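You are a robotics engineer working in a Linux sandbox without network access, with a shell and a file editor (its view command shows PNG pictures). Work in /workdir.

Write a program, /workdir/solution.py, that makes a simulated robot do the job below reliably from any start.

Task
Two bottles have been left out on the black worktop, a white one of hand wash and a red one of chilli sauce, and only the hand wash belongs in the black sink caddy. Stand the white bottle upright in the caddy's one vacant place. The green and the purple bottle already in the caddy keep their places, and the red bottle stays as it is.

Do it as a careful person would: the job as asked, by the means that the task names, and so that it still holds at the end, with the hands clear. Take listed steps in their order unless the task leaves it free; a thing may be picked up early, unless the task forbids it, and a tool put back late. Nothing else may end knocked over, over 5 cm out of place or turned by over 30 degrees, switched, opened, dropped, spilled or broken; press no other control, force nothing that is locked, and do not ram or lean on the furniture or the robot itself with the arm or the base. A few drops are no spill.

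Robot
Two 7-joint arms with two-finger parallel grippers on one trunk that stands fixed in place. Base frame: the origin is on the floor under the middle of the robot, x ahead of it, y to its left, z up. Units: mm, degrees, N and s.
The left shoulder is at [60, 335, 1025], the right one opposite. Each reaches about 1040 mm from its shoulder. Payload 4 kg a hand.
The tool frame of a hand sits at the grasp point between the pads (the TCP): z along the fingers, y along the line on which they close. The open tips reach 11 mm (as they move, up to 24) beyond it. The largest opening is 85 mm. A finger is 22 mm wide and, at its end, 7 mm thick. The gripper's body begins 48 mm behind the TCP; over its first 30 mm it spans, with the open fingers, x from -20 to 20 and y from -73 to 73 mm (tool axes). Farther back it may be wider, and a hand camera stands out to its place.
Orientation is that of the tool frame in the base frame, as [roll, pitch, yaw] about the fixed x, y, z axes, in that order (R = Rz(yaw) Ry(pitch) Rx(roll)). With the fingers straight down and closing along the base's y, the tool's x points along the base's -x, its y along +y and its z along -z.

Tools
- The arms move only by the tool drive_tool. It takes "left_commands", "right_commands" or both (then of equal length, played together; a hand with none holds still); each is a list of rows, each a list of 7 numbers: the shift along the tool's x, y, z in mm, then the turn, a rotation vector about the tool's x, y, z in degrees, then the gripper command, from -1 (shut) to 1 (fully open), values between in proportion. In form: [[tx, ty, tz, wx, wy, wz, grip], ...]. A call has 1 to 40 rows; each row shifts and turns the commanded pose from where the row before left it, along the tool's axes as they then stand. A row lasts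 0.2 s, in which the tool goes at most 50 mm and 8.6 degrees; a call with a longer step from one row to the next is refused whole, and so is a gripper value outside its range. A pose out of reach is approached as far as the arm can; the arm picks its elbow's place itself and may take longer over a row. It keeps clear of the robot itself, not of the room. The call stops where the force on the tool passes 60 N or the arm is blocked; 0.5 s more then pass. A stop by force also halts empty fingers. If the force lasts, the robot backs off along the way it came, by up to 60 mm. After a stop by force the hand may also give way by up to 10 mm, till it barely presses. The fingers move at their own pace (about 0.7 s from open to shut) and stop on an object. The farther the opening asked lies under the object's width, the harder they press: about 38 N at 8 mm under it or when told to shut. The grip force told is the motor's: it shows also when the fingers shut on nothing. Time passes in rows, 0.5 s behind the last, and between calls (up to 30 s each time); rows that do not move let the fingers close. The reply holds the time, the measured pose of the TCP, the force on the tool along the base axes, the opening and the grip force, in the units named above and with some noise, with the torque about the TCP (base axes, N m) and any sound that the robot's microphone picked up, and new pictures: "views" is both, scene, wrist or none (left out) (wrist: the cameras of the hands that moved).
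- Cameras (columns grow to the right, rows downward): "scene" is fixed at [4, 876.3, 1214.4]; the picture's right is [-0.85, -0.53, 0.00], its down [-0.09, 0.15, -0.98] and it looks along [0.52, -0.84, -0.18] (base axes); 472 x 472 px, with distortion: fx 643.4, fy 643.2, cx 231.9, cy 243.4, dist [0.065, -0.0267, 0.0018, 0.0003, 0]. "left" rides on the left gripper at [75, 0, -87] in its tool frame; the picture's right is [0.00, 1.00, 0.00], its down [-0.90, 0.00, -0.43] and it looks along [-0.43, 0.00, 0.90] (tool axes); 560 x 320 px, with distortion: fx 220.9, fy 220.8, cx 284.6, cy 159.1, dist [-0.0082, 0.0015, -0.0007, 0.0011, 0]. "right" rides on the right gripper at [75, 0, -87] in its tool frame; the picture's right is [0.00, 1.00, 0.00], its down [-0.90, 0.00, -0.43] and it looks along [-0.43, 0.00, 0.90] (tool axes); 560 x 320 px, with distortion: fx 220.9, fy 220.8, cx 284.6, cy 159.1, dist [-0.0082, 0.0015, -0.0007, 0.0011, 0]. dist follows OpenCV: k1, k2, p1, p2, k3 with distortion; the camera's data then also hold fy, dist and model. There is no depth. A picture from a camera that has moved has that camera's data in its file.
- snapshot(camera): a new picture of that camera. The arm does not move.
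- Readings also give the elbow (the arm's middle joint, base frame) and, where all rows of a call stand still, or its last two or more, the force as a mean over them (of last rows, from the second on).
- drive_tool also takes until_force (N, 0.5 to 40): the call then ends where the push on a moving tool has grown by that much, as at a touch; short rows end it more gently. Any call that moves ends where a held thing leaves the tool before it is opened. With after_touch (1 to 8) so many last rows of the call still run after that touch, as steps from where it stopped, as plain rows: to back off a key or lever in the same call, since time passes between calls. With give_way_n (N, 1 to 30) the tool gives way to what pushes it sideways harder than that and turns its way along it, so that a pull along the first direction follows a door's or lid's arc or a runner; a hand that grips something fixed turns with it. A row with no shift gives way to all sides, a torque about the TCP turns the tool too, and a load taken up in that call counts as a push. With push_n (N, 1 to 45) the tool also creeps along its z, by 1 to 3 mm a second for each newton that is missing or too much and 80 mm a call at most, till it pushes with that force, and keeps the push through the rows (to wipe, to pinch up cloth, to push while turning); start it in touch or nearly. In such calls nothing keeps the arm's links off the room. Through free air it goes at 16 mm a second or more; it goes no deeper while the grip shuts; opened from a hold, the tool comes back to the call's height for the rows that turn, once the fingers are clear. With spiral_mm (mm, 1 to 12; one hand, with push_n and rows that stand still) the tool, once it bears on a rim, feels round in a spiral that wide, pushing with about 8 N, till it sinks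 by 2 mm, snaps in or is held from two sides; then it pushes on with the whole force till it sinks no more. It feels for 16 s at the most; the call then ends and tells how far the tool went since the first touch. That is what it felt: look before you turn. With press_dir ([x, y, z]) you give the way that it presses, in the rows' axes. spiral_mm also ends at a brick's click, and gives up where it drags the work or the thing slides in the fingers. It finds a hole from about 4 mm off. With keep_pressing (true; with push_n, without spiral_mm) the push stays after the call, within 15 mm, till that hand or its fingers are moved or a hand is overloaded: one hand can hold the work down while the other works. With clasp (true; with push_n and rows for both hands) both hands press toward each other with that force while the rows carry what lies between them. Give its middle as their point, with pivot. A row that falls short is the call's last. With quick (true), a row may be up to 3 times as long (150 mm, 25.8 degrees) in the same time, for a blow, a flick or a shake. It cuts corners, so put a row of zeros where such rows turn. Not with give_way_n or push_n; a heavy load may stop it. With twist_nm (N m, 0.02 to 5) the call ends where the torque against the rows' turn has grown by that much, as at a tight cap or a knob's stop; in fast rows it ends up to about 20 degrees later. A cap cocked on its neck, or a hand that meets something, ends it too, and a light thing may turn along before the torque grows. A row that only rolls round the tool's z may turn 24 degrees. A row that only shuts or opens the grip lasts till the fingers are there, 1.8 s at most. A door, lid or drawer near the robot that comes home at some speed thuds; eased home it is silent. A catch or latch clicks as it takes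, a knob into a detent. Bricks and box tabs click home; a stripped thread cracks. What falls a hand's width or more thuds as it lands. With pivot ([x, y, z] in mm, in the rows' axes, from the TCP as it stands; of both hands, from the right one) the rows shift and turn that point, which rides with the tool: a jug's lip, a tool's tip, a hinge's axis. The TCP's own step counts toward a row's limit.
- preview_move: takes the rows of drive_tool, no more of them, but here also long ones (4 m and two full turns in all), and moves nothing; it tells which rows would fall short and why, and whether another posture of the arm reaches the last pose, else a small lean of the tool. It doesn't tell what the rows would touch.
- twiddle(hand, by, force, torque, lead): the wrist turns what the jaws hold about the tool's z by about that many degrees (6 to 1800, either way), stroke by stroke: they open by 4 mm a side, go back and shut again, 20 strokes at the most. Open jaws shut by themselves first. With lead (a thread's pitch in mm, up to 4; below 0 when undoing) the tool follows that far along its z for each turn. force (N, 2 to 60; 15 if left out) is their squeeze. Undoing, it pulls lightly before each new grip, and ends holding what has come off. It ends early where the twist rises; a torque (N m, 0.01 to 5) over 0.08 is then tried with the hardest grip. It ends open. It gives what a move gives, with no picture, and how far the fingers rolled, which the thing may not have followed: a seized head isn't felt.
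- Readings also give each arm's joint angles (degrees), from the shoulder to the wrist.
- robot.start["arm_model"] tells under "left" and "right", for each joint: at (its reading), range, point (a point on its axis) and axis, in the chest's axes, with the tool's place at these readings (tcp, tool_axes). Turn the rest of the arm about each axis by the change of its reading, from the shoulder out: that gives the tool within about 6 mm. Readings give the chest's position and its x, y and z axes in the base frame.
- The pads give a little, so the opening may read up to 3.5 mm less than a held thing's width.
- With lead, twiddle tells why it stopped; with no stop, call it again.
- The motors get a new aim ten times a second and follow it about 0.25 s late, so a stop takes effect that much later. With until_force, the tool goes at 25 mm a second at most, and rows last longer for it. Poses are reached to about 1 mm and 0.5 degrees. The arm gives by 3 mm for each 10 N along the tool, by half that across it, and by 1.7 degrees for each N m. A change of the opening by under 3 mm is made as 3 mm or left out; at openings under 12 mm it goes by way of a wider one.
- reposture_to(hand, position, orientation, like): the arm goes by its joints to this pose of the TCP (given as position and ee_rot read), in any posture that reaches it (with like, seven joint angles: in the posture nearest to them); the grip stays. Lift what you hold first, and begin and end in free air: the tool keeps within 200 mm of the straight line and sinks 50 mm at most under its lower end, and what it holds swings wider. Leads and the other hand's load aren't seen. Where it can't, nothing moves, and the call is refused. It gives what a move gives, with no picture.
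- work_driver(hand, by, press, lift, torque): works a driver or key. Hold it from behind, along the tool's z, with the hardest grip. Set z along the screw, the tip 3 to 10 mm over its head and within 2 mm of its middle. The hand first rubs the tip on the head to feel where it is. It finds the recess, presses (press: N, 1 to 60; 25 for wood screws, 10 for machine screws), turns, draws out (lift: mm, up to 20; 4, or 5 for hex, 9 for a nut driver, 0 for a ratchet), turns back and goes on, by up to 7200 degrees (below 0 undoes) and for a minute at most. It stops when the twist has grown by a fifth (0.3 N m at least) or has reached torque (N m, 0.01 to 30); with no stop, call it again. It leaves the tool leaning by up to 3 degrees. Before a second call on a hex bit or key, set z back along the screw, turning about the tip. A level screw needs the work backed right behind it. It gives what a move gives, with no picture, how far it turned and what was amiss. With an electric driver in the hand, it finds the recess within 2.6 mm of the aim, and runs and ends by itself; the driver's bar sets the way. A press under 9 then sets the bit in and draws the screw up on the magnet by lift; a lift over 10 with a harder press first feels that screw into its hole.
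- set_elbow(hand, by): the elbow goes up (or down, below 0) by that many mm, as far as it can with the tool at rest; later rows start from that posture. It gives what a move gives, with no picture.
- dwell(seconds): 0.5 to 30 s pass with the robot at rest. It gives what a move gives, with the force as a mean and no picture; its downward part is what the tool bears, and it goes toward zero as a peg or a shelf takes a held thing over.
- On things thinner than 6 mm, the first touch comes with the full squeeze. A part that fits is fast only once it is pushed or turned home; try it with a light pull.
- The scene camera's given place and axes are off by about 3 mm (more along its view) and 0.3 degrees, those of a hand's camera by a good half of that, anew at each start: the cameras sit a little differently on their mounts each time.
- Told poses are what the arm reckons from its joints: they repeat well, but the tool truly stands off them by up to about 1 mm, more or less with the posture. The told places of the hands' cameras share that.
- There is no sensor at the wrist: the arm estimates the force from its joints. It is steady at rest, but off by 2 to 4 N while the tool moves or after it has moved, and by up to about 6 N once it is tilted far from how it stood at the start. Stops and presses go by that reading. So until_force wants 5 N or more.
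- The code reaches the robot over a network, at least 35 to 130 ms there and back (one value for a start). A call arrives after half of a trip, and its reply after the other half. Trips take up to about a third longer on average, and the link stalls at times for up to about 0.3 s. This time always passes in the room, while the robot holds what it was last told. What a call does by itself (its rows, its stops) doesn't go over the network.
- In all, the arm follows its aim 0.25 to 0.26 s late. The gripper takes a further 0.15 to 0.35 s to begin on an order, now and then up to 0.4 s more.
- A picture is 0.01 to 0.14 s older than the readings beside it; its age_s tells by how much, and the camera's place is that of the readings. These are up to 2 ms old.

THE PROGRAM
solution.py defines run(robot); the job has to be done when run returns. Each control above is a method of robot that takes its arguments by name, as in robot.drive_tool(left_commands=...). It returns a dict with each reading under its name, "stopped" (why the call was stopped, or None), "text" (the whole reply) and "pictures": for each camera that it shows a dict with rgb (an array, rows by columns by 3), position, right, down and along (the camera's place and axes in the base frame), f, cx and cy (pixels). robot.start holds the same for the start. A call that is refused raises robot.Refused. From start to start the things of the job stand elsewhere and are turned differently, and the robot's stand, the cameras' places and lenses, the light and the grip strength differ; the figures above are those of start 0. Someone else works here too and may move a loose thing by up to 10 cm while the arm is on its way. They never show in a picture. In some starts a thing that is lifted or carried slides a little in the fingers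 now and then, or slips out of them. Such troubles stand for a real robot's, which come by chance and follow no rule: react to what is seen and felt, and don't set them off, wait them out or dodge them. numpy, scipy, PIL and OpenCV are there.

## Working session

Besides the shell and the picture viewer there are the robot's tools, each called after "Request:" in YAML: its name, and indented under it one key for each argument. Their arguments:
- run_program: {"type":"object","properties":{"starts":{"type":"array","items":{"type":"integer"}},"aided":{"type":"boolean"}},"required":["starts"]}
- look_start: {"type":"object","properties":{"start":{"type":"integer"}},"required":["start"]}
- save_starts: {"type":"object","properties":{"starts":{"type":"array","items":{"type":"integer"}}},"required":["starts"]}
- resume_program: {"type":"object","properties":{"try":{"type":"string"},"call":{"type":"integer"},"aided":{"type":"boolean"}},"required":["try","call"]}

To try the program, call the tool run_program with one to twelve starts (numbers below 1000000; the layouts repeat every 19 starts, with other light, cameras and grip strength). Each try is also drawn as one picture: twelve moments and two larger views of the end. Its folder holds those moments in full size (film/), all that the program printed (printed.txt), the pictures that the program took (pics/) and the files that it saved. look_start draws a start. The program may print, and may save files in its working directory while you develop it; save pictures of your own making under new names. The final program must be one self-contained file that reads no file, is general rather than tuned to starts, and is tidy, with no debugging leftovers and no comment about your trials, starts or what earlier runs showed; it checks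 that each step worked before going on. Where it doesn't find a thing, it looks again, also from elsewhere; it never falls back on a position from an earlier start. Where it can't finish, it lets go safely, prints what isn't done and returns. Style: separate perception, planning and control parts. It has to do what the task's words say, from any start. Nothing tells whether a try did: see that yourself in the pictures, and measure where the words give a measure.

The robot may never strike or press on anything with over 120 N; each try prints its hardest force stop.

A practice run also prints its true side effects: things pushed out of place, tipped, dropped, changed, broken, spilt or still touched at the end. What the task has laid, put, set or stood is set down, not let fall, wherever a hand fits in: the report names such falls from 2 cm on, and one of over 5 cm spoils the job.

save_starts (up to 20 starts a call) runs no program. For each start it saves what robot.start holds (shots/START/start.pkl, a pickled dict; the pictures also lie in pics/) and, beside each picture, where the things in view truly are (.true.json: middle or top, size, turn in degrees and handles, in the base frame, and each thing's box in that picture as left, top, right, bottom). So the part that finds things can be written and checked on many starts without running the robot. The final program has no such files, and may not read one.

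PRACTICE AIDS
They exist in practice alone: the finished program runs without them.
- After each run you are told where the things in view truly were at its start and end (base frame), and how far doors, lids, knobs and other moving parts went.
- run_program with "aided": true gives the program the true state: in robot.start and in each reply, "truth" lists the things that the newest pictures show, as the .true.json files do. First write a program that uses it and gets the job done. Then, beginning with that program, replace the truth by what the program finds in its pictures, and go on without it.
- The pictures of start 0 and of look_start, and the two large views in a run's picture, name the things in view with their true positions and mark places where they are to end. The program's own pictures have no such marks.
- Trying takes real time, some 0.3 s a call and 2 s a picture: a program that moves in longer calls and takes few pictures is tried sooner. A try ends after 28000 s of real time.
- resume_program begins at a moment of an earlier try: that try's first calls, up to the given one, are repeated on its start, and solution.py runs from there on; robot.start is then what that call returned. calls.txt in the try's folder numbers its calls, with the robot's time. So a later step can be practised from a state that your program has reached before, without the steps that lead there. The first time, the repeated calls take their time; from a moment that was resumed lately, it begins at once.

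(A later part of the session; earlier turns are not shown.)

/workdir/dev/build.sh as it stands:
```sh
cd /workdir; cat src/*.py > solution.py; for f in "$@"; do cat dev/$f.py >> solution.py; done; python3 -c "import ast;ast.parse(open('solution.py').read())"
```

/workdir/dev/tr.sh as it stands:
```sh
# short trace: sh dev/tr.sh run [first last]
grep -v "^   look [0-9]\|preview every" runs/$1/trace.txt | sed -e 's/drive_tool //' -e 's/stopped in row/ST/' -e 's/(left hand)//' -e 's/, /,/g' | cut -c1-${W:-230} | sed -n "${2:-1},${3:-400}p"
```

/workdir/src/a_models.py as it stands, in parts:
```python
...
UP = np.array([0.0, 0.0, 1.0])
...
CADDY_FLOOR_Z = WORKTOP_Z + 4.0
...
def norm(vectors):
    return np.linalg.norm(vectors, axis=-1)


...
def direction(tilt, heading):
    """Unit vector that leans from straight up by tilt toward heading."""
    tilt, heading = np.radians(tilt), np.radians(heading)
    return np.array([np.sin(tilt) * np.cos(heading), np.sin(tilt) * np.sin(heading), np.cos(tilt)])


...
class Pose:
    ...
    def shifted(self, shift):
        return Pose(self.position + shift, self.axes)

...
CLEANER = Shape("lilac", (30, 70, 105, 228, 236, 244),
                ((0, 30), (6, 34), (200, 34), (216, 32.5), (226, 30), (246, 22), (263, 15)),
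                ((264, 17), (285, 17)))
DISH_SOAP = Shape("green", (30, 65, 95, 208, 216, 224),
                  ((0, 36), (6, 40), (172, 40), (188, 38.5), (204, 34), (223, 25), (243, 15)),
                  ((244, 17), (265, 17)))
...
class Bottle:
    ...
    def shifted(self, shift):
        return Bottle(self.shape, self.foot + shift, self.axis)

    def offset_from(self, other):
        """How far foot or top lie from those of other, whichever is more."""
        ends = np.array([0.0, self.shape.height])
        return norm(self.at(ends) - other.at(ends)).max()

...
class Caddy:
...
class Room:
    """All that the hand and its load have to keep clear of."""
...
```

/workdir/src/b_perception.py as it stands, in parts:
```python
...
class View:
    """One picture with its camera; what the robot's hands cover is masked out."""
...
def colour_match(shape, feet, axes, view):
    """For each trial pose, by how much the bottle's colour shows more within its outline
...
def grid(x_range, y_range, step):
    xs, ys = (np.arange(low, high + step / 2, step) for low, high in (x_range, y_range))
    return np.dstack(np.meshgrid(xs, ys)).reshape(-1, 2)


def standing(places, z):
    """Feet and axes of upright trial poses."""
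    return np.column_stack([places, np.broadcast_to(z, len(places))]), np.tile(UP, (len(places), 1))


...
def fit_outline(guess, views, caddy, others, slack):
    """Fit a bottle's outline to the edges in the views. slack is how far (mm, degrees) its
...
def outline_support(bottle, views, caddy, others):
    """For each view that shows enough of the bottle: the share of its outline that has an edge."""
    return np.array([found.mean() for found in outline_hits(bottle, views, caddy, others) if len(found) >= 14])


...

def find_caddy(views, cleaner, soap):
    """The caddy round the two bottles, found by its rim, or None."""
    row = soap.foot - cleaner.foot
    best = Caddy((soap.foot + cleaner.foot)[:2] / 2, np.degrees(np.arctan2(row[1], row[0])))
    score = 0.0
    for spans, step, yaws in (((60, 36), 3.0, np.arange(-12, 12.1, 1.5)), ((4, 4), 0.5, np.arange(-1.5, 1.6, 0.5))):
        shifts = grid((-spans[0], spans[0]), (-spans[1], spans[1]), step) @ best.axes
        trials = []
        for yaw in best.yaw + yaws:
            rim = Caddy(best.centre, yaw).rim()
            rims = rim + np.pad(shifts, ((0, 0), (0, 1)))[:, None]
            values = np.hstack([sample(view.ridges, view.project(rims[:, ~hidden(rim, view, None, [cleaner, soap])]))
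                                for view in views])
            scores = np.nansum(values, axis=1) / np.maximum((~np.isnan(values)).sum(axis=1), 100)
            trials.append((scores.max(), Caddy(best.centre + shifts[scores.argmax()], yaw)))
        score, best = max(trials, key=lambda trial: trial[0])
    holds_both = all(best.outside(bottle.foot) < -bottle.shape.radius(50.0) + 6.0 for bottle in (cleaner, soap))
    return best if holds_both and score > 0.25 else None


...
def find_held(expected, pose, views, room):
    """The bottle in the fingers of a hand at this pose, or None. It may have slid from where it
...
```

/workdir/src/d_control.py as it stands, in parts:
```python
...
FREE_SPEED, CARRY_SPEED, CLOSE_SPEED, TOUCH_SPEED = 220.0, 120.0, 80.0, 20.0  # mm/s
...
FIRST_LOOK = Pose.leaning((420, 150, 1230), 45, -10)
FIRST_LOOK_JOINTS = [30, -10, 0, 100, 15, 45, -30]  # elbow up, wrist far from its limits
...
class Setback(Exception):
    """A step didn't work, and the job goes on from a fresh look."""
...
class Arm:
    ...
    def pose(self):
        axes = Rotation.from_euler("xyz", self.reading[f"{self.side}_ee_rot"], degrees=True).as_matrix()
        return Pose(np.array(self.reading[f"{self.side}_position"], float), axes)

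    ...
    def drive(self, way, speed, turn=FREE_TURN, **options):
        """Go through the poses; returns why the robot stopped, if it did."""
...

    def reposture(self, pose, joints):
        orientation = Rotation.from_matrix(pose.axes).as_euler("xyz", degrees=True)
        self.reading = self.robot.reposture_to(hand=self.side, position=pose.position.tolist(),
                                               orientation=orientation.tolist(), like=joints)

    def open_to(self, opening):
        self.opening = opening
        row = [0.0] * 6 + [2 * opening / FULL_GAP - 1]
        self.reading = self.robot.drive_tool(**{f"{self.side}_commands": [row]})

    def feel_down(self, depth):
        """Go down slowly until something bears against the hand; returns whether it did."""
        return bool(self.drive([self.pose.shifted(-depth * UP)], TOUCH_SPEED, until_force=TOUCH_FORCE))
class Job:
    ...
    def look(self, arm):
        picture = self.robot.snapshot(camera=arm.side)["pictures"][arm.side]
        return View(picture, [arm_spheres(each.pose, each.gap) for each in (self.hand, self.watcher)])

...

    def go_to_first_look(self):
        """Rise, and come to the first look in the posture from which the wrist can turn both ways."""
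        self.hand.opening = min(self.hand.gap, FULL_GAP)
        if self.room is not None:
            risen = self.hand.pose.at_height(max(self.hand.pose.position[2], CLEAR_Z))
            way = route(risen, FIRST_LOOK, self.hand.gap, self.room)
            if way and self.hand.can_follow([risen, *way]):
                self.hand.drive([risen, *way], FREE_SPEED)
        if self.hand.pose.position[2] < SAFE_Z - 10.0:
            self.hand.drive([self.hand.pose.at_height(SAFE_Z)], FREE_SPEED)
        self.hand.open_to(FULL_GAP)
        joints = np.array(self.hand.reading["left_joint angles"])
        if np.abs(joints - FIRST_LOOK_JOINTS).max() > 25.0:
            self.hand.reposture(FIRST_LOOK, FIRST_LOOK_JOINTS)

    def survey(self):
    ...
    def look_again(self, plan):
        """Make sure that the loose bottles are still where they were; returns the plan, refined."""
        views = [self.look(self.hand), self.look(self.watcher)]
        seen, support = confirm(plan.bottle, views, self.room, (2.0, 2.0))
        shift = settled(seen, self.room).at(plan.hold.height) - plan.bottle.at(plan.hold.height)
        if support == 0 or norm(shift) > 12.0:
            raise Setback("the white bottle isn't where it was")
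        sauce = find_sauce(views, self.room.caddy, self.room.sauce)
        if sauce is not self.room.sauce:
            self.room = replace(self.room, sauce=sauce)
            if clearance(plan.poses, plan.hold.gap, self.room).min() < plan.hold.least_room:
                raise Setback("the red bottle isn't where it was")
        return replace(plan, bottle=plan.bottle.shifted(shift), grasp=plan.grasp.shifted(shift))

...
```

Request:
run_program:
  starts: [29,30,31,32,33,34,35,36,37,38,39,40]
  aided: true

```text
start 29: the program ran to its end; ended at 55 s after 39 calls; force stops 0; side effects: none; picture: runs/017_start29/film.png
truly, at the start (base frame, mm): hand wash bottle middle [576.0, -24.0, 905.0], turned 73.0 degrees; chilli sauce bottle cap middle [556.0, 220.0, 1000.0], turned to -0.0 degrees (shut 0.0, open 150.0); chilli sauce bottle middle [557.0, 219.0, 907.0], turned -90.0 degrees; kitchen cleaner bottle middle [728.0, -165.0, 966.0], turned -160.0 degrees; dish soap bottle pump middle [807.0, -144.0, 1124.0], slid to -0.0 (shut 0.0, open 16.0)
truly, at the end (base frame, mm): hand wash bottle middle [652.0, -168.0, 909.0], turned 114.0 degrees; dish soap bottle pump middle [807.0, -144.0, 1124.0], slid to -0.0 (shut 0.0, open 16.0); kitchen cleaner bottle middle [728.0, -165.0, 966.0], turned -160.0 degrees; dish soap bottle middle [814.0, -165.0, 956.0], turned -160.0 degrees; sink caddy middle [731.0, -175.0, 882.0], turned -90.0 degrees; chilli sauce bottle cap middle [556.0, 220.0, 1000.0], turned to -0.0 degrees (shut 0.0, open 150.0)
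truly, parts that move: chilli sauce bottle cap turns from 0 (shut) to 150 (open) degrees: -0 at the start, -0 to -0 on the way, -0 at the end; dish soap bottle pump slides from 0 (shut) to 16 (open) mm: -0 at the start, -0 to -0 on the way, -0 at the end; sink tap lever turns from 0 (shut) to 50 (open) degrees: 0 at the start, 0 to 0 on the way, 0 at the end
Done: the hand wash stands in the caddy.

start 30: the program ran to its end; ended at 59 s after 39 calls; force stops 0; side effects: none; picture: runs/017_start30/film.png
truly, at the start (base frame, mm): hand wash bottle middle [528.0, 71.0, 905.0], turned 140.0 degrees; chilli sauce bottle cap middle [486.0, 170.0, 1000.0], turned to -0.0 degrees (shut 0.0, open 150.0); chilli sauce bottle middle [487.0, 169.0, 907.0], turned -90.0 degrees; kitchen cleaner bottle middle [778.0, -215.0, 966.0], turned -160.0 degrees; sink caddy middle [781.0, -225.0, 882.0], turned -90.0 degrees; dish soap bottle pump middle [857.0, -194.0, 1124.0], slid to -0.0 (shut 0.0, open 16.0); dish soap bottle middle [864.0, -215.0, 956.0], turned -160.0 degrees
truly, at the end (base frame, mm): hand wash bottle middle [704.0, -220.0, 909.0], turned 108.0 degrees; dish soap bottle pump middle [857.0, -194.0, 1124.0], slid to -0.0 (shut 0.0, open 16.0); kitchen cleaner bottle middle [778.0, -215.0, 966.0], turned -160.0 degrees; dish soap bottle middle [864.0, -215.0, 956.0], turned -160.0 degrees; sink caddy middle [781.0, -225.0, 882.0], turned -90.0 degrees; chilli sauce bottle cap middle [486.0, 170.0, 1000.0], turned to -0.0 degrees (shut 0.0, open 150.0)
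truly, parts that move: chilli sauce bottle cap turns from 0 (shut) to 150 (open) degrees: -0 at the start, -0 to -0 on the way, -0 at the end; dish soap bottle pump slides from 0 (shut) to 16 (open) mm: -0 at the start, -0 to -0 on the way, -0 at the end; sink tap lever turns from 0 (shut) to 50 (open) degrees: 0 at the start, 0 to 0 on the way, 0 at the end
Done: the hand wash stands in the caddy.

start 31: the program ran to its end; ended at 56 s after 39 calls; force stops 0; side effects: none; picture: runs/017_start31/film.png
truly, at the start (base frame, mm): hand wash bottle middle [670.0, 46.0, 905.0], turned 84.0 degrees; chilli sauce bottle cap middle [589.0, 220.0, 1000.0], turned to -0.0 degrees (shut 0.0, open 150.0); chilli sauce bottle middle [590.0, 219.0, 907.0], turned -90.0 degrees; kitchen cleaner bottle middle [778.0, -165.0, 966.0], turned -160.0 degrees; sink caddy middle [781.0, -175.0, 882.0], turned -90.0 degrees; dish soap bottle pump middle [857.0, -144.0, 1124.0], slid to -0.0 (shut 0.0, open 16.0)
truly, at the end (base frame, mm): hand wash bottle middle [704.0, -169.0, 909.0], turned 115.0 degrees; dish soap bottle pump middle [857.0, -144.0, 1124.0], slid to -0.0 (shut 0.0, open 16.0); kitchen cleaner bottle middle [778.0, -165.0, 966.0], turned -160.0 degrees; dish soap bottle middle [864.0, -165.0, 956.0], turned -160.0 degrees; sink caddy middle [781.0, -175.0, 882.0], turned -90.0 degrees; chilli sauce bottle cap middle [589.0, 220.0, 1000.0], turned to -0.0 degrees (shut 0.0, open 150.0)
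truly, parts that move: chilli sauce bottle cap turns from 0 (shut) to 150 (open) degrees: -0 at the start, -0 to -0 on the way, -0 at the end; dish soap bottle pump slides from 0 (shut) to 16 (open) mm: -0 at the start, -0 to -0 on the way, -0 at the end; sink tap lever turns from 0 (shut) to 50 (open) degrees: 0 at the start, 0 to 0 on the way, 0 at the end
Done: the hand wash stands in the caddy.

start 32: the program ran to its end; ended at 56 s after 39 calls; force stops 0; side effects: none; picture: runs/017_start32/film.png
truly, at the start (base frame, mm): hand wash bottle middle [718.0, -1.0, 905.0], turned -83.0 degrees; chilli sauce bottle cap middle [599.0, 70.0, 1000.0], turned to -0.0 degrees (shut 0.0, open 150.0); chilli sauce bottle middle [600.0, 69.0, 907.0], turned -90.0 degrees
truly, at the end (base frame, mm): hand wash bottle middle [755.0, -168.0, 909.0], turned -123.0 degrees; dish soap bottle pump middle [907.0, -144.0, 1124.0], slid to -0.0 (shut 0.0, open 16.0); kitchen cleaner bottle middle [828.0, -165.0, 966.0], turned -160.0 degrees; chilli sauce bottle cap middle [599.0, 70.0, 1000.0], turned to -0.0 degrees (shut 0.0, open 150.0); dish soap bottle middle [914.0, -165.0, 956.0], turned -160.0 degrees; sink caddy middle [831.0, -175.0, 882.0], turned -90.0 degrees; chilli sauce bottle middle [600.0, 69.0, 907.0], turned -90.0 degrees
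truly, parts that move: chilli sauce bottle cap turns from 0 (shut) to 150 (open) degrees: -0 at the start, -0 to -0 on the way, -0 at the end; dish soap bottle pump slides from 0 (shut) to 16 (open) mm: -0 at the start, -0 to -0 on the way, -0 at the end; sink tap lever turns from 0 (shut) to 50 (open) degrees: 0 at the start, 0 to 0 on the way, 0 at the end
Done: the hand wash stands in the caddy.

start 33: the program ran to its end; ended at 57 s after 39 calls; force stops 0; side effects: none; picture: runs/017_start33/film.png
truly, at the start (base frame, mm): hand wash bottle middle [587.0, 81.0, 905.0], turned -4.0 degrees; chilli sauce bottle cap middle [443.0, 220.0, 1000.0], turned to -0.0 degrees (shut 0.0, open 150.0); chilli sauce bottle middle [444.0, 219.0, 907.0], turned -90.0 degrees; kitchen cleaner bottle middle [728.0, -165.0, 966.0], turned -160.0 degrees; sink caddy middle [731.0, -175.0, 882.0], turned -90.0 degrees; dish soap bottle pump middle [807.0, -144.0, 1124.0], slid to -0.0 (shut 0.0, open 16.0); dish soap bottle middle [814.0, -165.0, 956.0], turned -160.0 degrees
truly, at the end (base frame, mm): hand wash bottle middle [654.0, -170.0, 909.0], turned 26.0 degrees; dish soap bottle pump middle [807.0, -144.0, 1124.0], slid to -0.0 (shut 0.0, open 16.0); kitchen cleaner bottle middle [728.0, -165.0, 966.0], turned -160.0 degrees; dish soap bottle middle [814.0, -165.0, 956.0], turned -160.0 degrees; sink caddy middle [731.0, -175.0, 882.0], turned -90.0 degrees; chilli sauce bottle cap middle [443.0, 220.0, 1000.0], turned to -0.0 degrees (shut 0.0, open 150.0)
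truly, parts that move: chilli sauce bottle cap turns from 0 (shut) to 150 (open) degrees: -0 at the start, -0 to -0 on the way, -0 at the end; dish soap bottle pump slides from 0 (shut) to 16 (open) mm: -0 at the start, -0 to -0 on the way, -0 at the end; sink tap lever turns from 0 (shut) to 50 (open) degrees: 0 at the start, 0 to 0 on the way, 0 at the end
Done: the hand wash stands in the caddy.

start 34: the program ran to its end; ended at 56 s after 39 calls; force stops 0; side effects: none; picture: runs/017_start34/film.png
truly, at the start (base frame, mm): hand wash bottle middle [632.0, 35.0, 905.0], turned 77.0 degrees; chilli sauce bottle cap middle [545.0, 220.0, 1000.0], turned to -0.0 degrees (shut 0.0, open 150.0); chilli sauce bottle middle [546.0, 219.0, 907.0], turned -90.0 degrees; kitchen cleaner bottle middle [728.0, -165.0, 966.0], turned -160.0 degrees
truly, at the end (base frame, mm): hand wash bottle middle [653.0, -169.0, 909.0], turned 107.0 degrees; dish soap bottle pump middle [807.0, -144.0, 1124.0], slid to -0.0 (shut 0.0, open 16.0); kitchen cleaner bottle middle [728.0, -165.0, 966.0], turned -160.0 degrees; dish soap bottle middle [814.0, -165.0, 956.0], turned -160.0 degrees; sink caddy middle [731.0, -175.0, 882.0], turned -90.0 degrees; chilli sauce bottle cap middle [545.0, 220.0, 1000.0], turned to -0.0 degrees (shut 0.0, open 150.0)
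truly, parts that move: chilli sauce bottle cap turns from 0 (shut) to 150 (open) degrees: -0 at the start, -0 to -0 on the way, -0 at the end; dish soap bottle pump slides from 0 (shut) to 16 (open) mm: -0 at the start, -0 to -0 on the way, -0 at the end; sink tap lever turns from 0 (shut) to 50 (open) degrees: 0 at the start, 0 to 0 on the way, 0 at the end
Done: the hand wash stands in the caddy.

start 35: the program ran to its end; ended at 55 s after 39 calls; force stops 0; side effects: none; picture: runs/017_start35/film.png
truly, at the start (base frame, mm): hand wash bottle middle [634.0, 25.0, 905.0], turned 158.0 degrees; chilli sauce bottle cap middle [511.0, 220.0, 1000.0], turned to -0.0 degrees (shut 0.0, open 150.0); chilli sauce bottle middle [512.0, 219.0, 907.0], turned -90.0 degrees; kitchen cleaner bottle middle [778.0, -165.0, 966.0], turned -160.0 degrees; sink caddy middle [781.0, -175.0, 882.0], turned -90.0 degrees
truly, at the end (base frame, mm): hand wash bottle middle [699.0, -168.0, 909.0], turned -172.0 degrees; dish soap bottle pump middle [857.0, -144.0, 1124.0], slid to -0.0 (shut 0.0, open 16.0); kitchen cleaner bottle middle [778.0, -165.0, 966.0], turned -160.0 degrees; dish soap bottle middle [864.0, -165.0, 956.0], turned -160.0 degrees; sink caddy middle [781.0, -175.0, 882.0], turned -90.0 degrees; chilli sauce bottle cap middle [511.0, 220.0, 1000.0], turned to -0.0 degrees (shut 0.0, open 150.0)
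truly, parts that move: chilli sauce bottle cap turns from 0 (shut) to 150 (open) degrees: -0 at the start, -0 to -0 on the way, -0 at the end; dish soap bottle pump slides from 0 (shut) to 16 (open) mm: -0 at the start, -0 to -0 on the way, -0 at the end; sink tap lever turns from 0 (shut) to 50 (open) degrees: 0 at the start, 0 to 0 on the way, 0 at the end
Done: the hand wash stands in the caddy.

start 36: the program ran to its end; ended at 54 s after 41 calls; force stops 0; side effects: none; picture: runs/017_start36/film.png
truly, at the start (base frame, mm): hand wash bottle middle [559.0, -28.0, 905.0], turned 1.0 degrees; sink caddy top [731.0, -225.0, 824.0], turned -90.0 degrees; chilli sauce bottle cap middle [499.0, 50.0, 1000.0], turned to -0.0 degrees (shut 0.0, open 150.0); chilli sauce bottle middle [500.0, 49.0, 907.0], turned -90.0 degrees; kitchen cleaner bottle middle [728.0, -215.0, 966.0], turned -160.0 degrees; dish soap bottle pump middle [807.0, -194.0, 1124.0], slid to -0.0 (shut 0.0, open 16.0); sink caddy middle [731.0, -225.0, 882.0], turned -90.0 degrees
truly, at the end (base frame, mm): hand wash bottle middle [652.0, -220.0, 909.0], turned -49.0 degrees; dish soap bottle pump middle [807.0, -194.0, 1124.0], slid to -0.0 (shut 0.0, open 16.0); kitchen cleaner bottle middle [728.0, -215.0, 966.0], turned -160.0 degrees; chilli sauce bottle cap middle [499.0, 50.0, 1000.0], turned to -0.0 degrees (shut 0.0, open 150.0); dish soap bottle middle [814.0, -215.0, 956.0], turned -160.0 degrees; sink caddy middle [731.0, -225.0, 882.0], turned -90.0 degrees; chilli sauce bottle middle [500.0, 49.0, 907.0], turned -90.0 degrees
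truly, parts that move: chilli sauce bottle cap turns from 0 (shut) to 150 (open) degrees: -0 at the start, -0 to -0 on the way, -0 at the end; dish soap bottle pump slides from 0 (shut) to 16 (open) mm: -0 at the start, -0 to -0 on the way, -0 at the end; sink tap lever turns from 0 (shut) to 50 (open) degrees: 0 at the start, 0 to 0 on the way, 0 at the end
Done: the hand wash stands in the caddy.

start 37: the program ran to its end; ended at 52 s after 39 calls; force stops 0; side effects: none; picture: runs/017_start37/film.png
truly, at the start (base frame, mm): hand wash bottle middle [662.0, 64.0, 905.0], turned -162.0 degrees; chilli sauce bottle cap middle [629.0, 220.0, 1000.0], turned to -0.0 degrees (shut 0.0, open 150.0); chilli sauce bottle middle [630.0, 219.0, 907.0], turned -90.0 degrees; kitchen cleaner bottle middle [728.0, -165.0, 966.0], turned -160.0 degrees; dish soap bottle pump middle [807.0, -144.0, 1124.0], slid to -0.0 (shut 0.0, open 16.0)
truly, at the end (base frame, mm): hand wash bottle middle [654.0, -171.0, 909.0], turned -142.0 degrees; dish soap bottle pump middle [807.0, -144.0, 1124.0], slid to -0.0 (shut 0.0, open 16.0); kitchen cleaner bottle middle [728.0, -165.0, 966.0], turned -160.0 degrees; dish soap bottle middle [814.0, -165.0, 956.0], turned -160.0 degrees; sink caddy middle [731.0, -175.0, 882.0], turned -90.0 degrees; chilli sauce bottle cap middle [629.0, 220.0, 1000.0], turned to -0.0 degrees (shut 0.0, open 150.0)
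truly, parts that move: chilli sauce bottle cap turns from 0 (shut) to 150 (open) degrees: -0 at the start, -0 to -0 on the way, -0 at the end; dish soap bottle pump slides from 0 (shut) to 16 (open) mm: -0 at the start, -0 to -0 on the way, -0 at the end; sink tap lever turns from 0 (shut) to 50 (open) degrees: 0 at the start, 0 to 0 on the way, 0 at the end
Done: the hand wash stands in the caddy.

start 38: the program ran to its end; ended at 52 s after 39 calls; force stops 0; side effects: none; picture: runs/017_start38/film.png
truly, at the start (base frame, mm): hand wash bottle middle [776.0, 86.0, 905.0], turned -100.0 degrees
truly, at the end (base frame, mm): hand wash bottle middle [755.0, -169.0, 909.0], turned -110.0 degrees; dish soap bottle pump middle [907.0, -144.0, 1124.0], slid to -0.0 (shut 0.0, open 16.0); kitchen cleaner bottle middle [828.0, -165.0, 966.0], turned -160.0 degrees; dish soap bottle middle [914.0, -165.0, 956.0], turned -160.0 degrees; sink caddy middle [831.0, -175.0, 882.0], turned -90.0 degrees; chilli sauce bottle cap middle [599.0, 159.0, 1000.0], turned to -0.0 degrees (shut 0.0, open 150.0)
truly, parts that move: chilli sauce bottle cap turns from 0 (shut) to 150 (open) degrees: -0 at the start, -0 to -0 on the way, -0 at the end; dish soap bottle pump slides from 0 (shut) to 16 (open) mm: -0 at the start, -0 to -0 on the way, -0 at the end; sink tap lever turns from 0 (shut) to 50 (open) degrees: 0 at the start, 0 to 0 on the way, 0 at the end
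Done: the hand wash stands in the caddy.

start 39: the program ran to its end; ended at 58 s after 39 calls; force stops 0; side effects: none; picture: runs/017_start39/film.png
truly, at the start (base frame, mm): hand wash bottle middle [670.0, -16.0, 905.0], turned -110.0 degrees; chilli sauce bottle cap middle [549.0, 8.0, 1000.0], turned to -0.0 degrees (shut 0.0, open 150.0); chilli sauce bottle middle [550.0, 7.0, 907.0], turned -90.0 degrees; kitchen cleaner bottle middle [778.0, -215.0, 966.0], turned -160.0 degrees; sink caddy middle [781.0, -225.0, 882.0], turned -90.0 degrees
truly, at the end (base frame, mm): hand wash bottle middle [703.0, -222.0, 909.0], turned -40.0 degrees; dish soap bottle pump middle [857.0, -194.0, 1124.0], slid to -0.0 (shut 0.0, open 16.0); kitchen cleaner bottle middle [778.0, -215.0, 966.0], turned -160.0 degrees; chilli sauce bottle cap middle [549.0, 8.0, 1000.0], turned to -0.0 degrees (shut 0.0, open 150.0); dish soap bottle middle [864.0, -215.0, 956.0], turned -160.0 degrees; sink caddy middle [781.0, -225.0, 882.0], turned -90.0 degrees; chilli sauce bottle middle [550.0, 7.0, 907.0], turned -90.0 degrees
truly, parts that move: chilli sauce bottle cap turns from 0 (shut) to 150 (open) degrees: -0 at the start, -0 to -0 on the way, -0 at the end; dish soap bottle pump slides from 0 (shut) to 16 (open) mm: -0 at the start, -0 to -0 on the way, -0 at the end; sink tap lever turns from 0 (shut) to 50 (open) degrees: 0 at the start, 0 to 0 on the way, 0 at the end
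Done: the hand wash stands in the caddy.

start 40: the program ran to its end; ended at 52 s after 39 calls; force stops 0; side effects: none; picture: runs/017_start40/film.png
truly, at the start (base frame, mm): hand wash bottle middle [735.0, 44.0, 905.0], turned 118.0 degrees; chilli sauce bottle cap middle [549.0, 181.0, 1000.0], turned to -0.0 degrees (shut 0.0, open 150.0); chilli sauce bottle middle [550.0, 180.0, 907.0], turned -90.0 degrees; kitchen cleaner bottle middle [778.0, -165.0, 966.0], turned -160.0 degrees; sink caddy middle [781.0, -175.0, 882.0], turned -90.0 degrees; dish soap bottle pump middle [857.0, -144.0, 1124.0], slid to -0.0 (shut 0.0, open 16.0)
truly, at the end (base frame, mm): hand wash bottle middle [701.0, -171.0, 909.0], turned 138.0 degrees; dish soap bottle pump middle [857.0, -144.0, 1124.0], slid to -0.0 (shut 0.0, open 16.0); kitchen cleaner bottle middle [778.0, -165.0, 966.0], turned -160.0 degrees; dish soap bottle middle [864.0, -165.0, 956.0], turned -160.0 degrees; sink caddy middle [781.0, -175.0, 882.0], turned -90.0 degrees; chilli sauce bottle cap middle [549.0, 181.0, 1000.0], turned to -0.0 degrees (shut 0.0, open 150.0)
truly, parts that move: chilli sauce bottle cap turns from 0 (shut) to 150 (open) degrees: -0 at the start, -0 to -0 on the way, -0 at the end; dish soap bottle pump slides from 0 (shut) to 16 (open) mm: -0 at the start, -0 to -0 on the way, -0 at the end; sink tap lever turns from 0 (shut) to 50 (open) degrees: 0 at the start, 0 to 0 on the way, 0 at the end
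Done: the hand wash stands in the caddy.
```

```bash
cd /workdir && cat dev/off.py; cat dev/t5.py; ls runs | tr '\n' ' '
```

```text
import sys,pickle,numpy as np,cv2,time,glob
src=''.join(open(f).read() for f in sorted(glob.glob('/workdir/src/*.py')))
exec(compile(src,'sol','exec'))
def pose_from_cam(p):
    A=np.array([p['right'],p['down'],p['along']]).T
    T=np.array([[0,1,0],[-.9031,0,-.4295],[-.4295,0,.9031]]).T
    R=A@T.T
    return Pose(np.array(p['position'])-R@[75,0,-87],R)
def tr(r,name):
    for t in r['truth']:
        if t['name']==name and 'centre' in t: return np.array(t['centre'])
def draw(view,bottles=(),caddy=None,sc=1,gain=1):
    im=np.clip(view.rgb[...,::-1]*gain,0,255).astype('u1').copy()
    im[view.covered]=im[view.covered]*0.7+np.array([70,0,0])
    im=cv2.resize(im,None,fx=sc,fy=sc,interpolation=cv2.INTER_CUBIC)
    for b in bottles:
        if b is None: continue
        P,N=outline(b,view)
        for u in view.project(P): cv2.circle(im,tuple(int(x) for x in np.round((u+.5)*sc-.5)),0 if sc<2 else 1,(0,0,255),-1)
    if caddy is not None:
        for u in view.project(caddy.rim()): cv2.circle(im,tuple(int(x) for x in np.round((u+.5)*sc-.5)),0 if sc<2 else 1,(0,255,255),-1)
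    return im
def tile(ims,cols,out='/workdir/dev/g.png'):
    ims=list(ims)
    while len(ims)%cols: ims.append(np.zeros_like(ims[0]))
    cv2.imwrite(out,np.vstack([np.hstack(ims[j:j+cols]) for j in range(0,len(ims),cols)]))
# find_held on all logged carries
exec(open('dev/off.py').read())
B=lambda s,x,y,z:Bottle(s,np.array([x,y,z],float),UP)
for f in sorted(sum((glob.glob(f'runs/{p}*/log.pkl') for p in sys.argv[1:]),[])):
    L=pickle.load(open(f,'rb'))
    for i in [k for k,e in enumerate(L) if e['by']=='carry' and e['side']=='left']:
        V=[View(e['pic'],e['hands']) for e in L[i:i+2]]
        pose=Pose(*L[i]['pose']); T={t['name']:t for e in L[:i+3] for t in e['truth'] if 'centre' in t}
        c=np.array(T['kitchen cleaner bottle']['centre'][:2])+[3,-10]
        room=Room(Caddy(c,0),B(CLEANER,c[0]-3,c[1]+10,824),B(DISH_SOAP,c[0]+83,c[1]+10,824),None)
        w=[t for t in L[i+2 if i+2<len(L) and False else i]['truth'] if t['name']=='hand wash bottle'][0]
        exp=Bottle(HAND_WASH,pose.position-151*UP,UP); t=time.time()
        h=find_held(exp,pose,V,room)
        print(f[5:-8],None if h is None else ((h.middle-w['centre']).round(1),round(h.tilt,1),[f'{x.sum()}/{len(x)}' for x in outline_hits(h,V,room.caddy,room.bottles)]),'true tilt',w['tilt'],'slide',round(exp.middle[2]-w['centre'][2]),'%.1fs'%(time.time()-t))
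002_start1 003_start1 004_start1 005_start0 005_start1 005_start2 005_start3 005_start4 005_start5 005_start6 005_start7 006_start1 006_start10 006_start11 006_start12 006_start13 006_start14 006_start15 006_start17 006_start18 006_start3 006_start8 006_start9 007_start0 007_start14 007_start18 008_start0 008_start1 008_start18 009_start11 009_start14 009_start18 009_start9 010_start21 010_start22 010_start23 010_start24 010_start25 010_start26 010_start27 010_start28 011_start0 011_start1 011_start2 011_start4 011_start5 011_start6 012_start0 012_start2 012_start4 012_start5 012_start6 012_start7 013_start7 014_start2 015_start4 016_start2 017_start29 017_start30 017_start31 017_start32 017_start33 017_start34 017_start35 017_start36 017_start37 017_start38 017_start39 017_start40 
```

```bash
cd /workdir && cat > dev/t6.py <<'EOF'
# would a moved caddy bottle be noticed, and are there false alarms?
exec(open('dev/off.py').read())
def margin(bottle, views):
    places = grid((-110, 110), (-110, 110), 5.0)
    scores = sum(colour_match(bottle.shape, *standing(places + bottle.foot[:2], bottle.foot[2]), view) for view in views)
    near = norm(places) < 9
    return scores[~near].max() - scores[near].max(), scores[near].max()
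B=lambda s,x,y,z:Bottle(s,np.array([x,y,z],float),UP)
rng=np.random.default_rng(0); out={}
for f in sorted(sum((glob.glob(f'runs/{p}*/log.pkl') for p in sys.argv[1:]),[])):
    L=pickle.load(open(f,'rb')); n=0
    T={t['name']:t for e in L[:6] for t in e['truth'] if 'centre' in t}
    c=np.array(T['kitchen cleaner bottle']['centre'][:2])+[3,-10]
    for i in [k for k,e in enumerate(L) if e.get('by') in('carry','look_again') and e['side']=='left'][:3]:
        V=[View(e['pic'],e['hands']) for e in L[i:i+2]]
        for name,b in (('cleaner',B(CLEANER,c[0]-3,c[1]+10,824)),('soap',B(DISH_SOAP,c[0]+83,c[1]+10,824))):
            t=time.time(); m=margin(b,V); t=time.time()-t
            row=[m[0],m[1]]+[margin(b.shifted(d*direction(90,rng.uniform(0,360))),V)[0] for d in (25,50,90)]+[t]
            out.setdefault((n,name),[]).append(row)
        n+=1
for k,v in out.items():
    v=np.array(v); print(k,len(v),'false max %.2f; score min %.2f;'%(v[:,0].max(),v[:,1].min()),' moved min/10%/med',[np.percentile(v[:,j],[0,10,50]).round(2).tolist() for j in (2,3,4)],'t %.2f'%v[:,5].mean())
EOF
python3 dev/t6.py 017 010 008
```

```text
(0, 'cleaner') 23 false max 0.06; score min 0.72;  moved min/10%/med [[0.15, 0.16, 0.4], [0.46, 0.59, 0.73], [0.33, 0.47, 0.8]] t 0.08
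(0, 'soap') 23 false max 0.16; score min 0.15;  moved min/10%/med [[0.02, 0.05, 0.14], [0.11, 0.17, 0.3], [0.17, 0.2, 0.33]] t 0.01
(1, 'cleaner') 23 false max 0.03; score min 0.50;  moved min/10%/med [[0.09, 0.16, 0.42], [0.28, 0.47, 0.68], [0.46, 0.55, 0.79]] t 0.08
(1, 'soap') 23 false max 0.14; score min 0.09;  moved min/10%/med [[-0.0, 0.09, 0.16], [0.05, 0.14, 0.27], [0.12, 0.18, 0.36]] t 0.01
(2, 'cleaner') 23 false max 0.10; score min 0.58;  moved min/10%/med [[0.09, 0.22, 0.53], [0.25, 0.3, 0.67], [0.08, 0.26, 0.62]] t 0.08
(2, 'soap') 23 false max 0.01; score min 0.40;  moved min/10%/med [[0.06, 0.23, 0.41], [-0.01, 0.3, 0.47], [0.26, 0.39, 0.48]] t 0.01
```

```bash
cd /workdir && cat > dev/t7.py <<'EOF'
exec(open('dev/off.py').read())
B=lambda s,x,y,z:Bottle(s,np.array([x,y,z],float),UP)
rng=np.random.default_rng(0); out={}
def meas(b,V,caddy):
    fit=fit_outline(b,V,caddy,[],(0.5,0.1))
    s=outline_support(fit,V,caddy,[])
    return norm(fit.foot-b.foot), s.max(initial=0), s.mean() if len(s) else -1
for f in sorted(sum((glob.glob(f'runs/{p}*/log.pkl') for p in sys.argv[1:]),[])):
    L=pickle.load(open(f,'rb')); n=0
    T={t['name']:t for e in L[:6] for t in e['truth'] if 'centre' in t}
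    c=np.array(T['kitchen cleaner bottle']['centre'][:2])+[3,-10]
    for i in [k for k,e in enumerate(L) if e.get('by') in('carry','look_again') and e['side']=='left'][:3]:
        V=[View(e['pic'],e['hands']) for e in L[i:i+2]]
        b=B(CLEANER,c[0]-3,c[1]+10,824); row=[]
        for d in (2,25,50,90):
            sh=d*direction(90,rng.uniform(0,360)); row.append(meas(b.shifted(sh),V,Caddy(c+sh[:2],0)))
        out.setdefault(n,[]).append(row); n+=1
for k,v in out.items():
    v=np.array(v)
    for j,d in enumerate((2,25,50,90)): print(k,d,[np.percentile(v[:,j,m],[0,10,50,90,100]).round(2).tolist() for m in range(3)])
EOF
python3 dev/t7.py 017 010 008
```

```text
0 2 [[1.39, 1.66, 2.98, 4.25, 6.6], [0.76, 0.79, 1.0, 1.0, 1.0], [0.72, 0.76, 0.89, 0.92, 0.94]]
0 25 [[0.86, 2.06, 6.88, 16.04, 26.77], [0.12, 0.16, 0.5, 0.8, 0.84], [0.11, 0.12, 0.39, 0.45, 0.84]]
0 50 [[1.42, 2.28, 5.17, 13.83, 26.64], [0.08, 0.11, 0.28, 0.51, 0.59], [0.08, 0.11, 0.2, 0.34, 0.55]]
0 90 [[1.37, 1.99, 4.9, 9.88, 14.05], [0.04, 0.08, 0.15, 0.55, 0.67], [0.04, 0.06, 0.12, 0.36, 0.57]]
1 2 [[0.45, 1.09, 2.93, 5.03, 6.99], [0.74, 0.75, 0.85, 1.0, 1.0], [0.59, 0.74, 0.85, 0.92, 0.94]]
1 25 [[1.75, 2.86, 6.44, 11.82, 13.35], [0.03, 0.11, 0.32, 0.75, 0.77], [0.03, 0.11, 0.31, 0.63, 0.77]]
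1 50 [[0.17, 1.41, 3.88, 8.73, 9.35], [0.03, 0.08, 0.19, 0.36, 0.5], [0.03, 0.08, 0.19, 0.25, 0.5]]
1 90 [[0.17, 1.96, 4.11, 10.0, 14.75], [0.05, 0.1, 0.16, 0.25, 0.27], [0.05, 0.07, 0.13, 0.25, 0.27]]
2 2 [[0.54, 1.37, 2.45, 5.03, 6.8], [0.56, 0.59, 0.63, 0.81, 0.96], [0.44, 0.51, 0.58, 0.71, 0.92]]
2 25 [[1.47, 2.82, 10.04, 16.55, 20.86], [0.11, 0.14, 0.26, 0.57, 0.79], [0.07, 0.09, 0.21, 0.49, 0.56]]
2 50 [[1.07, 2.25, 7.27, 19.92, 27.11], [0.06, 0.11, 0.23, 0.43, 0.7], [0.05, 0.07, 0.16, 0.37, 0.42]]
2 90 [[0.92, 1.48, 6.93, 13.26, 25.78], [0.05, 0.09, 0.14, 0.4, 0.66], [0.03, 0.05, 0.1, 0.25, 0.37]]
```

```bash
cd /workdir && python3 - <<'EOF'
p='src/b_perception.py'
s=open(p).read()
s=s.replace('''def find_caddy(views, cleaner, soap):''','''def caddy_has_moved(views, room):
    """Whether the purple bottle's colour shows clearly better off its place, and its outline is gone from there."""
    shifts = grid((-110, 110), (-110, 110), 5.0)
    trials = standing(shifts + room.cleaner.foot[:2], CADDY_FLOOR_Z)
    scores = sum(colour_match(CLEANER, *trials, view) for view in views)
    if scores.max() < scores[norm(shifts) < 9.0].max() + 0.15:
        return False
    fitted = fit_outline(room.cleaner, views, room.caddy, [], (0.5, 0.1))
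    borne_out = outline_support(fitted, views, room.caddy, []).max(initial=0.0) > 0.7
    return not borne_out or fitted.offset_from(room.cleaner) > 10.0


def find_caddy(views, cleaner, soap):''')
open(p,'w').write(s)

p='src/d_control.py'
s=open(p).read()
s=s.replace('''        """Make sure that the loose bottles are still where they were; returns the plan, refined."""
        views = [self.look(self.hand), self.look(self.watcher)]
''','''        """Make sure that the loose things are still where they were; returns the plan, refined."""
        views = self.look_at_work()
''')
s=s.replace('''        views = [self.look(self.hand), self.look(self.watcher)]
        held = find_held(expected, self.hand.pose, views, self.room) or expected
''','''        held = find_held(expected, self.hand.pose, self.look_at_work(), self.room) or expected
''')
s=s.replace('''    def go_to_first_look(self):''','''    def look_at_work(self):
        """The views of both hands as they stand, checked for the caddy being where it was."""
        views = [self.look(self.hand), self.look(self.watcher)]
        if caddy_has_moved(views, self.room):
            raise Setback("the caddy isn't where it was")
        return views

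    def go_to_first_look(self):''')
s=s.replace('''    def reposture(self, pose, joints):
        orientation = Rotation.from_matrix(pose.axes).as_euler("xyz", degrees=True)
        self.reading = self.robot.reposture_to(hand=self.side, position=pose.position.tolist(),
                                               orientation=orientation.tolist(), like=joints)
''','''    def reposture(self, pose, joints):
        """Go to the pose in a posture like the given one, unless the arm has that; returns whether it now has."""
        if np.abs(np.subtract(self.reading[f"{self.side}_joint angles"], joints)).max() < 25.0:
            return True
        orientation = Rotation.from_matrix(pose.axes).as_euler("xyz", degrees=True)
        try:
            self.reading = self.robot.reposture_to(hand=self.side, position=pose.position.tolist(),
                                                   orientation=orientation.tolist(), like=joints)
        except self.robot.Refused:
            return False
        return True
''')
s=s.replace('''        joints = np.array(self.hand.reading["left_joint angles"])
        if np.abs(joints - FIRST_LOOK_JOINTS).max() > 25.0:
            self.hand.reposture(FIRST_LOOK, FIRST_LOOK_JOINTS)
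''','''        if not self.hand.reposture(FIRST_LOOK, FIRST_LOOK_JOINTS):
            self.hand.drive([FIRST_LOOK], FREE_SPEED)
            self.hand.reposture(FIRST_LOOK, FIRST_LOOK_JOINTS)
''')
open(p,'w').write(s)
EOF
cat > dev/t8.py <<'EOF'
exec(open('dev/off.py').read())
B=lambda s,x,y,z:Bottle(s,np.array([x,y,z],float),UP)
rng=np.random.default_rng(0); out={}
for f in sorted(sum((glob.glob(f'runs/{p}*/log.pkl') for p in sys.argv[1:]),[])):
    L=pickle.load(open(f,'rb')); n=0
    T={t['name']:t for e in L[:6] for t in e['truth'] if 'centre' in t}
    c0=np.array(T['kitchen cleaner bottle']['centre'][:2])+[3,-10]
    for i in [k for k,e in enumerate(L) if e.get('by') in('carry','look_again','look_at_work') and e['side']=='left'][:3]:
        V=[View(e['pic'],e['hands']) for e in L[i:i+2]]; row=[]
        for d in (3,3,15,25,50,90):
            c=c0+d*direction(90,rng.uniform(0,360))[:2]
            room=Room(Caddy(c,0),B(CLEANER,c[0]-3,c[1]+10,824),B(DISH_SOAP,c[0]+83,c[1]+10,824),None)
            row.append(caddy_has_moved(V,room))
        out.setdefault(n,[]).append(row); n+=1
for k,v in out.items(): print(k,len(v),np.sum(v,axis=0))
EOF
python3 dev/t8.py 017 010 008 011; for d in runs/017_*; do head -1 $d/trace.txt | cut -c1-110; done; W=260 sh dev/tr.sh 017_start36
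```

```text
2.6 drive_tool right [249.6, -194.9, 1170.4] [179.9, 40.1, -144.9] gap 85.2 Fz 2.0 q [90, -43, 6, 119, 34, 77,
3.6 drive_tool right [250.4, -194.3, 1169.9] [179.8, 40.1, -145.2] gap 85.2 Fz -0.3 q [40, -41, 0, 119, 4, 61,
3.0 drive_tool right [249.7, -195.2, 1170.0] [179.7, 40.0, -145.1] gap 85.1 Fz 1.8 q [40, -41, 1, 119, 4, 62, 
3.1 drive_tool right [250.2, -194.9, 1170.8] [179.8, 40.1, -145.2] gap 85.2 Fz -0.1 q [-74, 44, -168, 119, 43,
3.5 drive_tool right [249.9, -194.6, 1169.9] [179.8, 40.2, -145.1] gap 85.1 Fz -0.5 q [-77, 43, -168, 119, 42,
2.4 drive_tool right [250.1, -194.4, 1170.2] [-180.0, 39.9, -144.9] gap 85.2 Fz -0.2 q [61, -41, 3, 119, 18, 6
3.4 drive_tool right [250.0, -194.5, 1170.3] [179.9, 39.9, -144.9] gap 85.1 Fz -1.3 q [40, -40, 1, 119, 3, 62,
2.8 drive_tool right [249.9, -195.1, 1170.3] [-179.8, 40.0, -144.7] gap 85.1 Fz -0.4 q [-73, 44, -168, 119, 43
2.4 drive_tool right [250.1, -195.2, 1170.7] [179.9, 40.0, -145.1] gap 85.2 Fz 1.7 q [59, -41, 3, 119, 17, 65,
2.9 drive_tool right [249.6, -194.7, 1170.1] [179.8, 40.0, -144.9] gap 85.2 Fz 0.2 q [40, -41, 1, 119, 3, 62, 
3.3 drive_tool right [249.9, -195.0, 1170.8] [-179.9, 40.0, -144.7] gap 85.2 Fz -1.1 q [-78, 43, -168, 119, 41
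3.0 drive_tool right [250.4, -194.8, 1169.7] [179.7, 39.8, -145.0] gap 85.2 Fz -0.7 q [40, -40, 1, 119, 3, 62,
2.8 right [249.9,-195.1,1170.3] [-179.8,40.0,-144.7] gap 85.1 Fz -0.4 q [-73,44,-168,119,43,84,121] el [127,-612,1331] ([559.0,-28.0,905.0],0) 
4.0 left [452.6,84.9,1219.8] [-179.9,0.0,180.0] gap 85.1 Fz -0.8 q [23,25,-19,43,9,113,143] el [226,265,1406] ([559.0,-28.0,905.0],0) 
4.8 left [452.5,84.7,1219.8] [-180.0,0.0,180.0] gap 85.1 Fz -0.3 q [23,25,-19,43,9,113,143] el [226,265,1406] ([559.0,-28.0,905.0],0) 
14.6 reposture_to left [420.2,150.0,1230.5] [-179.9,-44.9,-10.1] gap 85.1 Fz -0.2 q [28,-15,-11,101,21,55,-35] el [-37,387,1430] ([559.0,-28.0,905.0],0) 
15.4 left [420.0,150.1,1229.7] [-179.9,-44.9,-10.1] gap 85.1 Fz -0.2 q [28,-15,-11,102,21,55,-35] el [-37,388,1430] ([559.0,-28.0,905.0],0) 
17.1 left [559.8,40.7,1230.2] [-179.8,-54.9,-25.0] gap 85.1 Fz 0.7 q [28,2,-6,95,16,30,-19] el [76,328,1445] ([559.0,-28.0,905.0],0) 
   find_caddy_bottles [0.2s] -> (B(mid [724.2,-212.1,966.5] tilt 0.0 az 36),B(mid [808.0,-209.4,956.5] tilt 0.0 az 8))
19.2 left [594.0,-188.2,1191.4] [179.7,-50.4,-24.7] gap 85.1 Fz 0.0 q [51,30,-4,60,32,47,-41] el [198,171,1389] ([559.0,-28.0,905.0],0) 
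   find_caddy_bottles [0.2s] -> (B(mid [725.7,-214.0,966.6] tilt 0.0 az -9),B(mid [812.7,-214.0,956.5] tilt 0.0 az -111))
   find_caddy [0.4s] -> C([729.2,-222.4] -0.0)
   find_sauce [0.1s] -> B(mid [500.0,50.0,913.0] tilt 0.0 az 0)
   find_hand_wash [0.5s] -> B(mid [558.3,-29.3,904.3] tilt 0.5 az 82)
   vacant_place [0.0s] -> B(mid [650.2,-218.2,909.0] tilt 0.0 az 0)
   preview left hand would fall short: row 1,2,7 (row 1: the arm would meet the other arm; short by 50.0 mm and 14.0 degrees; no clear posture reaches the last
   preview left hand would fall short: row 7 (row 7: the arm would meet the other arm; short by 13.0 mm and 0.0 degrees; no clear posture reaches the last pose f
   choose_plan [0.1s] -> Plan(h 151.0/12.5 b B(mid [558.4,-28.7,905.0] tilt 0.0 az 0) goal B(mid [650.2,-218.2,909.0] tilt 0.0 az 0) grasp P([558.0,-29.0,971.0] z [0.54,0.45,-0.71] x [0.54,0.45,0.71]) place P([650.0,-218.0,975.0] z [0.7,-0.12,-0.71] x [0.7,-0.
23.4 left [515.1,-64.9,1028.8] [-179.9,-45.2,39.7] gap 58.3 Fz 1.0 q [70,46,18,58,32,84,-101] el [172,47,1315] ([559.0,-28.0,905.0],0) 
   find_sauce [0.0s] -> B(mid [500.0,50.0,913.0] tilt 0.0 az 0)
   look_again B(mid [557.3,-28.0,905.0] tilt 0.0 az 0)
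25.6 left [557.4,-27.4,969.8] [-180.0,-44.8,40.2] gap 58.3 Fz 0.5 q [65,48,18,66,33,73,-104] el [196,49,1307] ([559.0,-28.0,905.0],0) 
   find_sauce [0.0s] -> B(mid [500.0,50.0,913.0] tilt 0.0 az 0)
   look_again B(mid [557.6,-27.5,905.0] tilt 0.0 az 0)
27.9 left [557.3,-27.9,970.5] [179.8,-44.9,40.3] gap 33.2 Fz 2.9 q [65,48,18,66,33,73,-104] el [196,49,1307] ([558.0,-27.0,905.0],0) 
31.4 left [649.8,-218.5,1134.0] [179.8,-45.1,-10.0] gap 33.2 Fz -3.1 q [54,50,3,29,29,68,-46] el [253,70,1294] ([651.0,-219.0,1069.0],0) 
   find_held [0.6s] -> B(mid [648.7,-217.8,1071.6] tilt 0.6 az 15)
33.0 left [651.6,-218.3,1134.3] [179.8,-44.5,-9.9] gap 33.2 Fz -2.3 q [54,51,3,27,28,69,-45] el [257,68,1289] ([652.0,-219.0,1069.0],0) 
34.8 left [650.6,-218.9,1007.3] [179.8,-45.1,-9.9] gap 33.2 Fz -1.2 q [56,51,8,52,32,48,-59] el [244,61,1291] ([652.0,-219.0,942.0],0) 
37.7 left [651.6,-219.2,974.6] [179.9,-44.9,-9.9] gap 33.2 Fz -1.1 q [56,52,7,54,35,45,-63] el [249,56,1282] ([652.0,-220.0,909.0],0) ST 11 : the force on the tool changed by as muc
38.9 left [651.7,-219.2,974.9] [179.8,-44.9,-9.9] gap 58.3 Fz 0.1 q [56,52,7,54,35,44,-63] el [249,56,1282] ([652.0,-220.0,909.0],0) 
40.5 left [595.5,-208.5,1031.5] [179.9,-44.9,-9.9] gap 58.3 Fz -0.1 q [61,44,8,61,36,48,-65] el [206,79,1330] ([652.0,-220.0,909.0],0) 
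43.6 left [421.1,151.1,1229.3] [179.6,-45.2,-10.0] gap 58.3 Fz 0.7 q [57,-16,9,103,33,59,-46] el [1,430,1429] ([652.0,-220.0,909.0],0) 
44.8 left [421.1,150.9,1229.2] [179.7,-45.1,-10.0] gap 85.1 Fz 0.5 q [57,-16,9,102,33,59,-46] el [1,429,1430] ([652.0,-220.0,909.0],0) 
46.9 reposture_to left [419.8,150.3,1230.3] [179.8,-45.0,-10.0] gap 85.1 Fz -0.6 q [31,-16,-8,102,23,55,-36] el [-34,393,1430] ([652.0,-220.0,909.0],0) 
47.7 left [419.8,150.3,1230.2] [179.8,-45.0,-10.0] gap 85.1 Fz -0.6 q [31,-16,-8,102,23,55,-36] el [-34,393,1430] ([652.0,-220.0,909.0],0) 
49.6 left [561.2,40.5,1229.1] [-179.3,-54.6,-25.3] gap 85.1 Fz 1.0 q [31,2,-3,94,16,30,-19] el [77,326,1445] ([652.0,-220.0,909.0],0) 
   find_caddy_bottles [0.1s] -> (B(mid [725.7,-213.7,966.5] tilt 0.0 az 21),B(mid [810.8,-212.1,956.5] tilt 0.0 az 32))
51.6 left [595.1,-189.7,1190.9] [179.8,-50.2,-24.7] gap 85.1 Fz 0.1 q [50,30,-4,59,32,48,-41] el [200,169,1388] ([652.0,-220.0,909.0],0) 
   find_caddy_bottles [0.2s] -> (B(mid [726.4,-214.2,966.6] tilt 0.0 az -22),B(mid [813.3,-214.3,956.5] tilt 0.0 az 55))
   find_caddy [0.2s] -> C([729.3,-222.7] 0.4)
   find_sauce [0.0s] -> B(mid [502.0,50.0,913.0] tilt 0.0 az 0)
   find_hand_wash [0.5s] -> B(mid [650.6,-218.9,909.4] tilt 0.7 az -58)
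   vacant_place [0.0s] -> B(mid [650.3,-219.2,909.0] tilt 0.0 az 0)
53.7 left [595.3,-189.1,1220.5] [179.6,-50.4,-24.6] gap 85.1 Fz -0.2 q [50,31,-5,54,31,52,-38] el [202,170,1387] ([652.0,-220.0,909.0],0) Traceback (most recent call last):
  File "/workdir/dev/t8.py", line 7, in <module>
    c0=np.array(T['kitchen cleaner bottle']['centre'][:2])+[3,-10]
                ~^^^^^^^^^^^^^^^^^^^^^^^^^^
KeyError: 'kitchen cleaner bottle'
```

```bash
cd /workdir && sed -i "s/for e in L\[:6\] for t in e\['truth'\]/for e in L[::-1] for t in (e['truth'] or [])/" dev/t8.py && python3 dev/t8.py 017 010 008
```

```text
0 23 [ 0  0  4 20 23 23]
1 23 [ 0  0  8 18 23 23]
2 23 [ 0  0 18 21 22 23]
```

```bash
cd /workdir && sed -i 's/^SEED=.*/SEED=2; SHARE=(0.3,1.0); TILT=(0,8)/' dev/drop.py && sh dev/build.sh hook drop
```

```text
(no output)
```

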